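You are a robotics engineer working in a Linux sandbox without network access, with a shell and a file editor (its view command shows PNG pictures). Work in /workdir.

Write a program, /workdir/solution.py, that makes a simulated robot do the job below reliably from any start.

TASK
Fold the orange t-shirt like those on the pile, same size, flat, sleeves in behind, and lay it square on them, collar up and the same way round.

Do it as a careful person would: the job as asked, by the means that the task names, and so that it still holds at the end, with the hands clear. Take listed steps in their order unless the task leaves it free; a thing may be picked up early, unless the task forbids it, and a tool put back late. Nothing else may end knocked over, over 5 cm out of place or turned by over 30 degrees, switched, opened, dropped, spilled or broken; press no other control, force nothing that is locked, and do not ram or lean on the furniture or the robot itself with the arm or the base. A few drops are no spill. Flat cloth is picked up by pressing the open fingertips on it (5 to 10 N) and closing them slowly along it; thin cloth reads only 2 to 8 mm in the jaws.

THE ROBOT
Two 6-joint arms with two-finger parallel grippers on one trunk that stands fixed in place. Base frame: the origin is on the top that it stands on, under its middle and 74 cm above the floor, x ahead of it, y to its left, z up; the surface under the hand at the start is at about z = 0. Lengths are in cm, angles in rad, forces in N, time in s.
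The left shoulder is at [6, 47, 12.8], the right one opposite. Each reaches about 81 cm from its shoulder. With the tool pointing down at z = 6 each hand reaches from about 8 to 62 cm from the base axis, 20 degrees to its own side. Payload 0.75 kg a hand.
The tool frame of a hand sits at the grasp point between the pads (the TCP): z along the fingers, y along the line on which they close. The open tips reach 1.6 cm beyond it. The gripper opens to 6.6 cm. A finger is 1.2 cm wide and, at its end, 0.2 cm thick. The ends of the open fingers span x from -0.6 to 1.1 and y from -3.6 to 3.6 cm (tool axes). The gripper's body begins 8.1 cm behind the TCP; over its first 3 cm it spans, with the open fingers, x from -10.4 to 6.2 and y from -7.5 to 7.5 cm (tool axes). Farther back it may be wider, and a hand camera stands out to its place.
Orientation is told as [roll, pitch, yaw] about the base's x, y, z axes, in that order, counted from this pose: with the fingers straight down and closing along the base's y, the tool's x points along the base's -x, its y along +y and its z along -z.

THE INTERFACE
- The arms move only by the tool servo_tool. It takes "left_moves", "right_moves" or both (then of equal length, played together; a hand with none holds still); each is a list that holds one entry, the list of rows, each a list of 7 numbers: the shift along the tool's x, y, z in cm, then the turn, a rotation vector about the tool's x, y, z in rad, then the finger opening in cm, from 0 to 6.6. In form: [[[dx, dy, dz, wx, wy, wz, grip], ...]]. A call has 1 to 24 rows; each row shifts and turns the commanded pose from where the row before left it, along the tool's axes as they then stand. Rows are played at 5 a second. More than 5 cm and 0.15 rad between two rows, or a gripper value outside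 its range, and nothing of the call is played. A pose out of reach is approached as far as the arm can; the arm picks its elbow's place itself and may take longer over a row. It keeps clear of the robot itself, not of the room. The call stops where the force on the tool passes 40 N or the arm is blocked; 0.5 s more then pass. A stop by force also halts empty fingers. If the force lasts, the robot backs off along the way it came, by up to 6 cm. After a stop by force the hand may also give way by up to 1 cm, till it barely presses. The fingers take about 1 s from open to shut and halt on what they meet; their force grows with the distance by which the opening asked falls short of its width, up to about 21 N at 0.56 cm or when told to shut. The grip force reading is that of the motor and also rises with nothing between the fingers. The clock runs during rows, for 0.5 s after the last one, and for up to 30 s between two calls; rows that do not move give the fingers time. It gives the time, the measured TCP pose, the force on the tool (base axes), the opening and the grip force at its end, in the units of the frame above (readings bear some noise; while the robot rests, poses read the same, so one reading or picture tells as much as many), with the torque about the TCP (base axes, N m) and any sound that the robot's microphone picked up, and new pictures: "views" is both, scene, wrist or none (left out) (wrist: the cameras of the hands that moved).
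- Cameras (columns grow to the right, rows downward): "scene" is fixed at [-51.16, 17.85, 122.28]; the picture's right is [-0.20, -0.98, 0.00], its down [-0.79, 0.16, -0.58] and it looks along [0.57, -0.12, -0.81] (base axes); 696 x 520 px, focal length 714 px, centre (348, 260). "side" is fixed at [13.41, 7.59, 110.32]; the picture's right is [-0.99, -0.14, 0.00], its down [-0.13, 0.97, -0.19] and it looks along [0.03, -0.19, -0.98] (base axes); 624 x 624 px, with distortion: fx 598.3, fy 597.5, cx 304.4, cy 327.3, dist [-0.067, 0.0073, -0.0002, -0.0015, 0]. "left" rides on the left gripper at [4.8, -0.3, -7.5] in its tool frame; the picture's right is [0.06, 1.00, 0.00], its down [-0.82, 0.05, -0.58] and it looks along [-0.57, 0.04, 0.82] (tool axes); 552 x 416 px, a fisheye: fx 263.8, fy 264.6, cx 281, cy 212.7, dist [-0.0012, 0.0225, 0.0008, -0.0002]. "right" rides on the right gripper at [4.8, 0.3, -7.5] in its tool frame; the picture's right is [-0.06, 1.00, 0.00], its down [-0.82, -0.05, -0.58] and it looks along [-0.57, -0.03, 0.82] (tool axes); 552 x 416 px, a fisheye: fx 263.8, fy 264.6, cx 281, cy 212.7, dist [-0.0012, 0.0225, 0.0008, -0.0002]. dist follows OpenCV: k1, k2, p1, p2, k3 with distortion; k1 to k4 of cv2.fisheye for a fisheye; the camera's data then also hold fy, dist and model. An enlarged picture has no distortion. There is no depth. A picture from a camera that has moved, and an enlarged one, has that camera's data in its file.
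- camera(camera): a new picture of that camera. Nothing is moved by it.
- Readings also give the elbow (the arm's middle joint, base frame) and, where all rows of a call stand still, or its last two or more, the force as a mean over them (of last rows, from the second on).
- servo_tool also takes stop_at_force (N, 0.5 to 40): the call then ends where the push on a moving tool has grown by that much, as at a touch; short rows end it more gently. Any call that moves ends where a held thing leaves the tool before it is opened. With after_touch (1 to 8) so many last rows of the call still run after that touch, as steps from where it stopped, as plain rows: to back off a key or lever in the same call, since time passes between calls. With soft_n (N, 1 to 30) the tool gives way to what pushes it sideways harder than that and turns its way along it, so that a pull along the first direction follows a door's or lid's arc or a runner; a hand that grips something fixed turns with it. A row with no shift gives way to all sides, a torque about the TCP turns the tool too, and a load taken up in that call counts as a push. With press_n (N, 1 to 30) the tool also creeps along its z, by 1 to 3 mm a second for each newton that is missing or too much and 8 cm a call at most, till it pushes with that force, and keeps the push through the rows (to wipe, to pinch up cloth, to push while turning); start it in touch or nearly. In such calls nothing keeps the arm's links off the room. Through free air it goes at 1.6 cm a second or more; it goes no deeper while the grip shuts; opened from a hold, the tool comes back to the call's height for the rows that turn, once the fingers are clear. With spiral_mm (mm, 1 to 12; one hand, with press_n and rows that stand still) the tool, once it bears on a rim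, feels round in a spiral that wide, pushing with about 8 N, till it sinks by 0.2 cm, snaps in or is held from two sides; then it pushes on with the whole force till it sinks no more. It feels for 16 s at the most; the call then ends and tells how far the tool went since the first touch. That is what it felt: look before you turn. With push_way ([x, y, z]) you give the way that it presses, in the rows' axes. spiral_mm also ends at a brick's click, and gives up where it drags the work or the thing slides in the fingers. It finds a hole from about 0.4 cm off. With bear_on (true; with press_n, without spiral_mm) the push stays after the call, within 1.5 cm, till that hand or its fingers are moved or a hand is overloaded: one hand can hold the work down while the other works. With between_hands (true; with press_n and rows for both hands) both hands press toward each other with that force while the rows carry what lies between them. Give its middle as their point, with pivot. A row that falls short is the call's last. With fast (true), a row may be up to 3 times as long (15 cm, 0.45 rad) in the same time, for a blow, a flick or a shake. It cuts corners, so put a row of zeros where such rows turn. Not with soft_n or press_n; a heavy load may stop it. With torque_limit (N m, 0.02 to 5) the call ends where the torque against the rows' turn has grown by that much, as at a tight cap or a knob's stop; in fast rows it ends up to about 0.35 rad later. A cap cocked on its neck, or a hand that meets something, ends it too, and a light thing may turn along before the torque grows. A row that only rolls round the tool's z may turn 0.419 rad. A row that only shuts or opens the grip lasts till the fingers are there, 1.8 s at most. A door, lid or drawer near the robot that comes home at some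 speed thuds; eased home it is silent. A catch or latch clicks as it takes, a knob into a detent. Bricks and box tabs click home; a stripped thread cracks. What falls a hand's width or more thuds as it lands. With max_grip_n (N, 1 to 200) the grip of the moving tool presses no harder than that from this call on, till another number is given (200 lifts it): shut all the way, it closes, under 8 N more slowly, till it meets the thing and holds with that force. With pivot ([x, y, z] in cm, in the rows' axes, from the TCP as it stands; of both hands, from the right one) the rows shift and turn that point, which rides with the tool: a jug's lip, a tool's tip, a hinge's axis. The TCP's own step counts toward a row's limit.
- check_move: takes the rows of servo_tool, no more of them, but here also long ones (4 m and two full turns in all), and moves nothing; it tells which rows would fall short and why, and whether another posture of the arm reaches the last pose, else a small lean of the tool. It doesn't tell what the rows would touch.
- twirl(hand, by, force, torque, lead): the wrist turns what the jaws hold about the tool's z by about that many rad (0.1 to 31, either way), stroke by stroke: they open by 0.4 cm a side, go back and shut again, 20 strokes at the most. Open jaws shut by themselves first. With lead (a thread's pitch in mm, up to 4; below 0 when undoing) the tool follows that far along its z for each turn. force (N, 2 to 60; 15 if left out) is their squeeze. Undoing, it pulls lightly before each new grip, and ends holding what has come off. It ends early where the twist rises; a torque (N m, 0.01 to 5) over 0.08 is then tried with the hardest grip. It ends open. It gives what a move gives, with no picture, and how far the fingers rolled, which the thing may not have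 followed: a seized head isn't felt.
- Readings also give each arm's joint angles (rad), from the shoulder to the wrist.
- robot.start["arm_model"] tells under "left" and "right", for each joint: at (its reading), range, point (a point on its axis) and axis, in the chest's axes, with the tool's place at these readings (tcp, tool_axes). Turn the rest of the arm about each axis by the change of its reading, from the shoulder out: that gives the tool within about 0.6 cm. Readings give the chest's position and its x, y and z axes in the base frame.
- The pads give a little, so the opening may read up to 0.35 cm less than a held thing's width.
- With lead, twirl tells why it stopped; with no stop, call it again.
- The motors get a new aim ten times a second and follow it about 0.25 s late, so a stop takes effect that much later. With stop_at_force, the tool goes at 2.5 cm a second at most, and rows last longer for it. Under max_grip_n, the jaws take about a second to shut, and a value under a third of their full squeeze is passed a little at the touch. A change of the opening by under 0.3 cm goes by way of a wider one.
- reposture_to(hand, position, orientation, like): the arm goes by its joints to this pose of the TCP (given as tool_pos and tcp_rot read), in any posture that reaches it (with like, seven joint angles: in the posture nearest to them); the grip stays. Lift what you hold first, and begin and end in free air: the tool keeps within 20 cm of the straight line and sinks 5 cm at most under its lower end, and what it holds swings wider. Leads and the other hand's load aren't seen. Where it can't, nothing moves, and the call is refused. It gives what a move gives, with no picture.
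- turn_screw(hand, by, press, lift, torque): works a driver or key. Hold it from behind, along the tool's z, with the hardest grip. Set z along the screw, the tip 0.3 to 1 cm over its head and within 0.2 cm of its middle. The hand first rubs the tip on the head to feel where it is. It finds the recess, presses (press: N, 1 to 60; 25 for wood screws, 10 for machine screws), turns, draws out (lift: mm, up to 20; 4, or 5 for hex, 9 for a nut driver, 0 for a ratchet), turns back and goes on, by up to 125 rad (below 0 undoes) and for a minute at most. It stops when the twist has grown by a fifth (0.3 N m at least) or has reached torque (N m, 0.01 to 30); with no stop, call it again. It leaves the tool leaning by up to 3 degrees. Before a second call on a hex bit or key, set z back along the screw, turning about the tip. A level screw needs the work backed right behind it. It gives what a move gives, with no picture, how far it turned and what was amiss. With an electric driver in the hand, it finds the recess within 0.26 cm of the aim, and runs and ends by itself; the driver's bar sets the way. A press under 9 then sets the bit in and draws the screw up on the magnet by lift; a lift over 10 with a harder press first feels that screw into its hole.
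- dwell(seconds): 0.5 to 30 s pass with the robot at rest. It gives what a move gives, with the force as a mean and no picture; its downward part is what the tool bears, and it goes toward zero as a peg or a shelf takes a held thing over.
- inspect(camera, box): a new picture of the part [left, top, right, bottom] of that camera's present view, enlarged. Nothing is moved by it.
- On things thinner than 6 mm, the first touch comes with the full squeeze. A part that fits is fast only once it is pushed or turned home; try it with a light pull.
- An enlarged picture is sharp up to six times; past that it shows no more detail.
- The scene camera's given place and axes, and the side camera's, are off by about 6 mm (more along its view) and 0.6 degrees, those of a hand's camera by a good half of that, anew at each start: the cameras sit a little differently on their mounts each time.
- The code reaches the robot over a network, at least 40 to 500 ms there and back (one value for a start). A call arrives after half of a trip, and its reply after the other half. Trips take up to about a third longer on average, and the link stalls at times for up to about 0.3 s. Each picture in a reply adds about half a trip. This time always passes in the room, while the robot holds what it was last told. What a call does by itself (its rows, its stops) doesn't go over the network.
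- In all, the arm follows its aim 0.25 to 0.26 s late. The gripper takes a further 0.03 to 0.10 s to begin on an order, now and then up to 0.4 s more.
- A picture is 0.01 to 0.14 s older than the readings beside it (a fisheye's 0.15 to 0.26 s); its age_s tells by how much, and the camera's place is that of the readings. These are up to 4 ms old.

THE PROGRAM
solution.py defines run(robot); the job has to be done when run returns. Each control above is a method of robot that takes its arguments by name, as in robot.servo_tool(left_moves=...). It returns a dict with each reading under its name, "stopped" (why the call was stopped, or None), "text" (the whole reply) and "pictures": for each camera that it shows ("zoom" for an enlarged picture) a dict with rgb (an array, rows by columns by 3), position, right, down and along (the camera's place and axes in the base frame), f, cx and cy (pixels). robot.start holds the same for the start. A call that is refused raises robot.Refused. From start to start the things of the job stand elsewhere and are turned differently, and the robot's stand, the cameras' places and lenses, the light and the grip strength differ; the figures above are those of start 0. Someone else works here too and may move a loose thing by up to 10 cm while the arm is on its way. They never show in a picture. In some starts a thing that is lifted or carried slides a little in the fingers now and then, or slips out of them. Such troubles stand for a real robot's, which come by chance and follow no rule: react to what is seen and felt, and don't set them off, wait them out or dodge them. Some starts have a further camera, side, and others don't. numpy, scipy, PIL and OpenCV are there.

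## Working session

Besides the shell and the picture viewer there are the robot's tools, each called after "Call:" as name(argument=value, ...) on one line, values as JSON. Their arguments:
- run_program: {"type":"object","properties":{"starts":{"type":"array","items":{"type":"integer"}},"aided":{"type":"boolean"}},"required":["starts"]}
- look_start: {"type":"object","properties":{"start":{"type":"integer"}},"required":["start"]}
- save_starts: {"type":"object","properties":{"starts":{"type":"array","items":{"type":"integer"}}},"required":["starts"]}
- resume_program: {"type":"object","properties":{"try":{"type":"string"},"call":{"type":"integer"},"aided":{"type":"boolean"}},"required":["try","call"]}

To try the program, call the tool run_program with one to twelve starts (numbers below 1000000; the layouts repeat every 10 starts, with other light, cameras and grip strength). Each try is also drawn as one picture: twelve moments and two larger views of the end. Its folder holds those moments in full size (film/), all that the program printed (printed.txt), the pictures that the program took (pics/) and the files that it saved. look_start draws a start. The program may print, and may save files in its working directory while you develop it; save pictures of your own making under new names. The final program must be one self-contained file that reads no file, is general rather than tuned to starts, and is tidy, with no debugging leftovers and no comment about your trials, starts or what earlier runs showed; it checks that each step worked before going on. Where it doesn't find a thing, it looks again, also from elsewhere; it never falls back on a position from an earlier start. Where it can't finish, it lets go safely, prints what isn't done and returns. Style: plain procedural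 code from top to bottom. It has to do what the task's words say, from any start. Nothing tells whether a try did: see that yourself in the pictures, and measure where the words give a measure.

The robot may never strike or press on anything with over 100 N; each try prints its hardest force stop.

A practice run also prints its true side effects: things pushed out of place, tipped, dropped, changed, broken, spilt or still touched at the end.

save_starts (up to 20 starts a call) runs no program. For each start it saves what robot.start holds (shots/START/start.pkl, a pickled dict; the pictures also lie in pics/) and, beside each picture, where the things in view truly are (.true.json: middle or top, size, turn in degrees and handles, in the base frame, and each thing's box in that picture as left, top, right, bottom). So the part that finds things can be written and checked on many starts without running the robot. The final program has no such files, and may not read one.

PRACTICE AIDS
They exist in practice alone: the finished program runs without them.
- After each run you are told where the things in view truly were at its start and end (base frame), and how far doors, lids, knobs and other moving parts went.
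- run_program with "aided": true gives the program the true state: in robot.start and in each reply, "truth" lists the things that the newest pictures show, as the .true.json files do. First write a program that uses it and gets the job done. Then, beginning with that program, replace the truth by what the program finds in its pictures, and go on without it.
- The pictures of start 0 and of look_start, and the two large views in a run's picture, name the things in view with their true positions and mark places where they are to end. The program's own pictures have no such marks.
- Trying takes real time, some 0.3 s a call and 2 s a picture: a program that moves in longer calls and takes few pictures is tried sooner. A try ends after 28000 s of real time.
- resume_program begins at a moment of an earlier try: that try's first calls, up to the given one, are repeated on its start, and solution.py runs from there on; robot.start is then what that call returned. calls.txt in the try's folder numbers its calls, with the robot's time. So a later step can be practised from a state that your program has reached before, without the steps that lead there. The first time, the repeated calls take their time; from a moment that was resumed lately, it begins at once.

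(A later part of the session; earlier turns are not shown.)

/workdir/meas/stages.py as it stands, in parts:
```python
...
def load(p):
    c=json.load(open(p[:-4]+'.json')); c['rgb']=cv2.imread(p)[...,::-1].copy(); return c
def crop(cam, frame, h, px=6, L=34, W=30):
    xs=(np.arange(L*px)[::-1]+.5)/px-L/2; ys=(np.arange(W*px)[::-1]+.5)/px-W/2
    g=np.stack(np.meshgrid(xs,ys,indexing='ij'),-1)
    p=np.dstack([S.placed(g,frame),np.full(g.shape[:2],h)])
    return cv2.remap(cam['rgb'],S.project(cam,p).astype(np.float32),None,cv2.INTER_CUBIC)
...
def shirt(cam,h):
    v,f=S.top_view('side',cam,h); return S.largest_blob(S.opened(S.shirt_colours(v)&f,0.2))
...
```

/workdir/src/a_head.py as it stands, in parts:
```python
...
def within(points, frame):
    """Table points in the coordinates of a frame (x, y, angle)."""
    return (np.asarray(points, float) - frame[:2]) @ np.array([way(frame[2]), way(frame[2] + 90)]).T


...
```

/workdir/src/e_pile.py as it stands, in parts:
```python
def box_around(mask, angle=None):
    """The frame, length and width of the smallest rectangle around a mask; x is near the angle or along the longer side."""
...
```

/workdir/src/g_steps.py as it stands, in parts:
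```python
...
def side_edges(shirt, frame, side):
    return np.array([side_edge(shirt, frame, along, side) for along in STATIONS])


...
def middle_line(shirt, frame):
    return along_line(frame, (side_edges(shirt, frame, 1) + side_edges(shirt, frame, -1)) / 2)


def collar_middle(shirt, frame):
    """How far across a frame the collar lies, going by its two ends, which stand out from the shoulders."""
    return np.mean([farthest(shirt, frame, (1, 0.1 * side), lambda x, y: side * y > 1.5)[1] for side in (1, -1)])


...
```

View /workdir/meas/end033b.png

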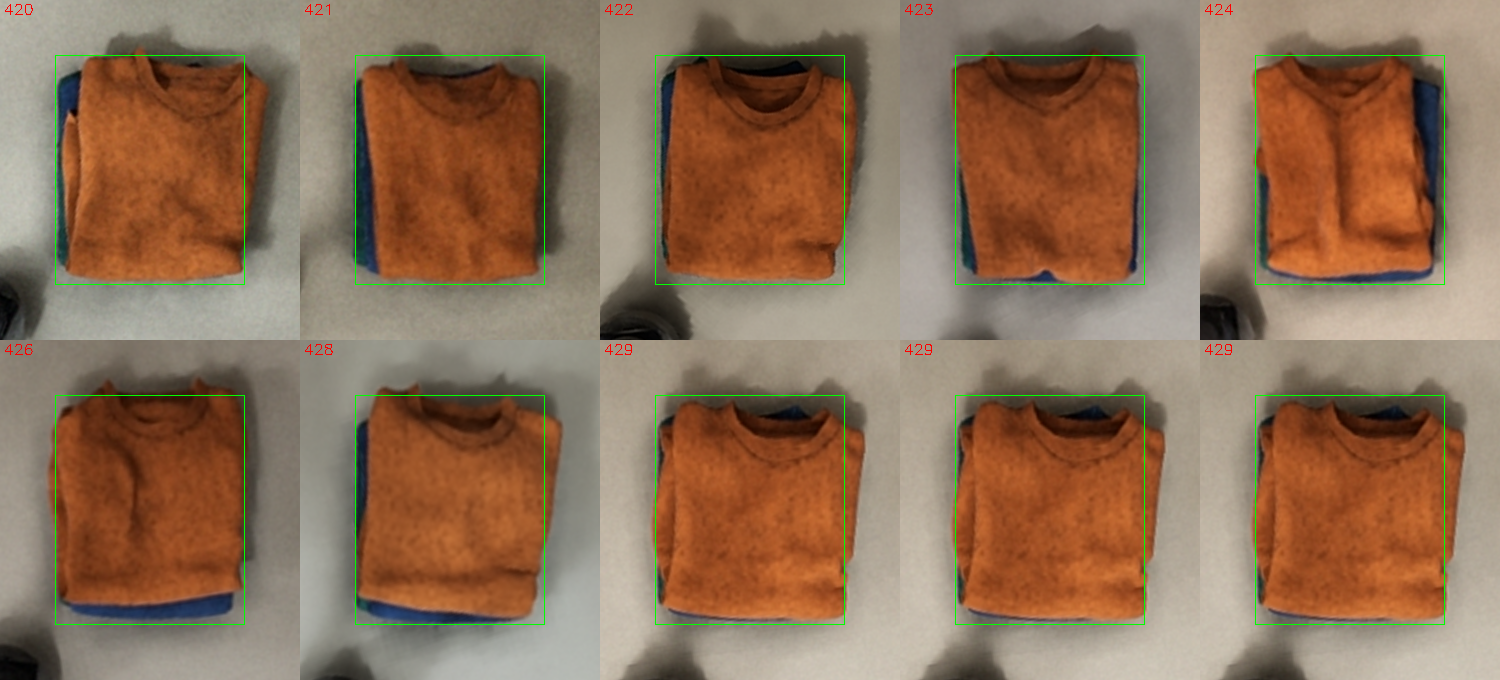

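View /workdir/meas/ab.png

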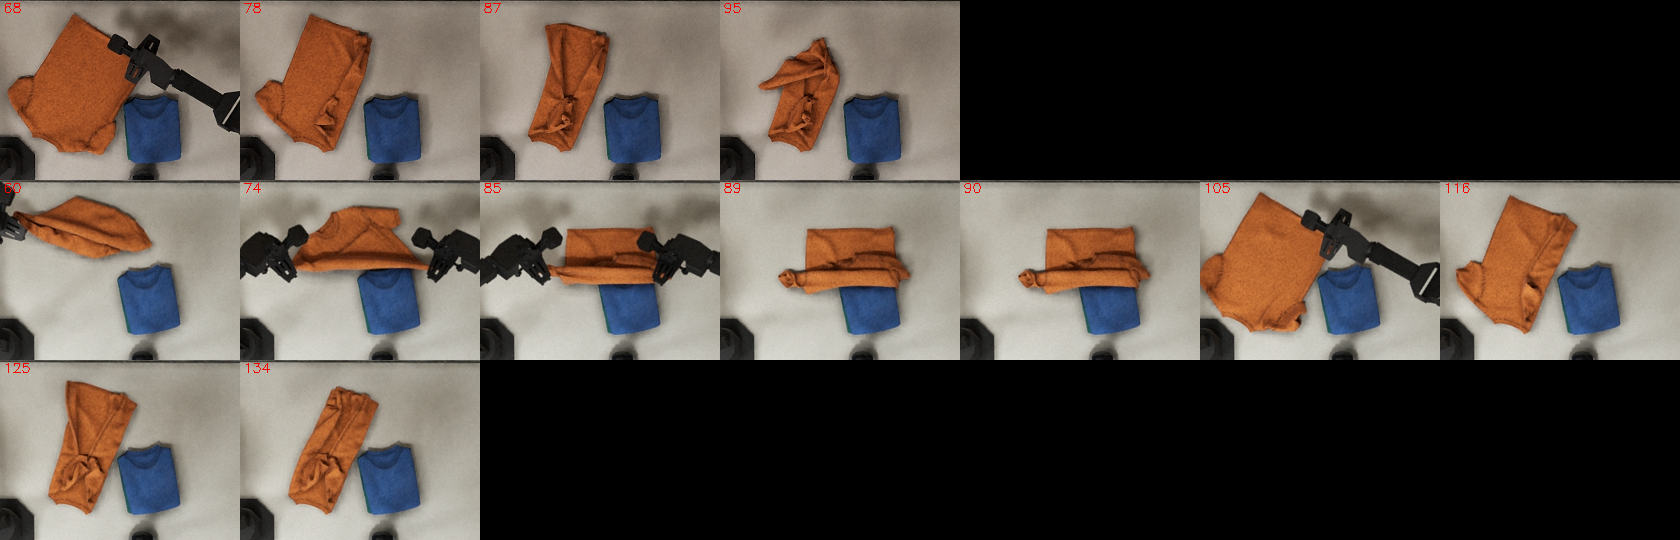

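```bash
cd /workdir; cat > meas/z.py <<'EOF'
import sys; sys.path.insert(0,'/workdir/meas')
from stages import *
c=load('runs/033_start427/pics/134_side.png'); m=shirt(c,0.7); f,l,w=S.box_around(m,152); f=S.middle_line(m,S.middle_line(m,f))
print('427 widths',(S.side_edges(m,f,1)-S.side_edges(m,f,-1)).round(1),'collar',S.collar_middle(m,f))
a=crop(c,f+(0,0,180),0.7,px=12,L=50)
c=load(sorted(glob.glob('runs/033_start429/pics/*_side.png'),key=num)[-1]); m=shirt(c,5.7); f,l,w=S.box_around(m,-10)
print('429 parallax',S.within(np.array(c['position'][:2]),f)[1]-10,c['position'][2])
b=crop(c,f,5.7,px=20,L=30)
for i in range(0,600,20): cv2.line(b,(i,300),(i,308),(0,255,0),1)
cv2.imwrite('meas/z.png',np.hstack([a,b])[...,::-1])
EOF
python3 meas/z.py
```

```text
427 widths [16.7 16.6 16.7 16.9 17.  16.9 17.  16.9 17.3 17.4 17.2] collar 2.0853487629499776
429 parallax -0.19534468697236207 108.24
```

View /workdir/meas/z.png

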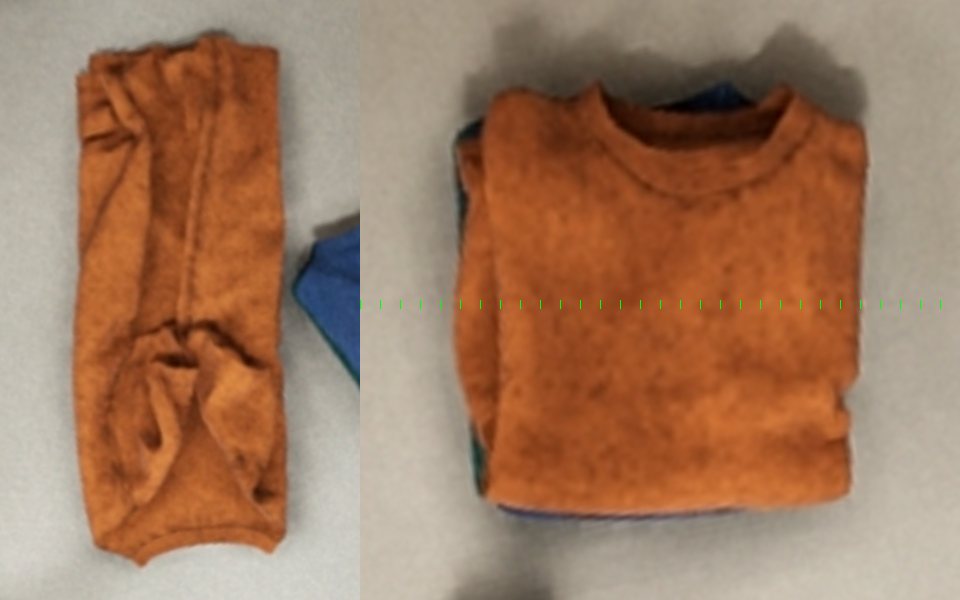

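```bash
cd /workdir; diff runs/033_start420/solution.py solution.py; python3 -c "import solution; print(solution.ATTEMPTS, callable(solution.run))"; grep -n -E "dbg|open\(|pickle|truth|imwrite" solution.py
```

```text
27c27
< ATTEMPTS = 1
---
> ATTEMPTS = 12
12 True
```

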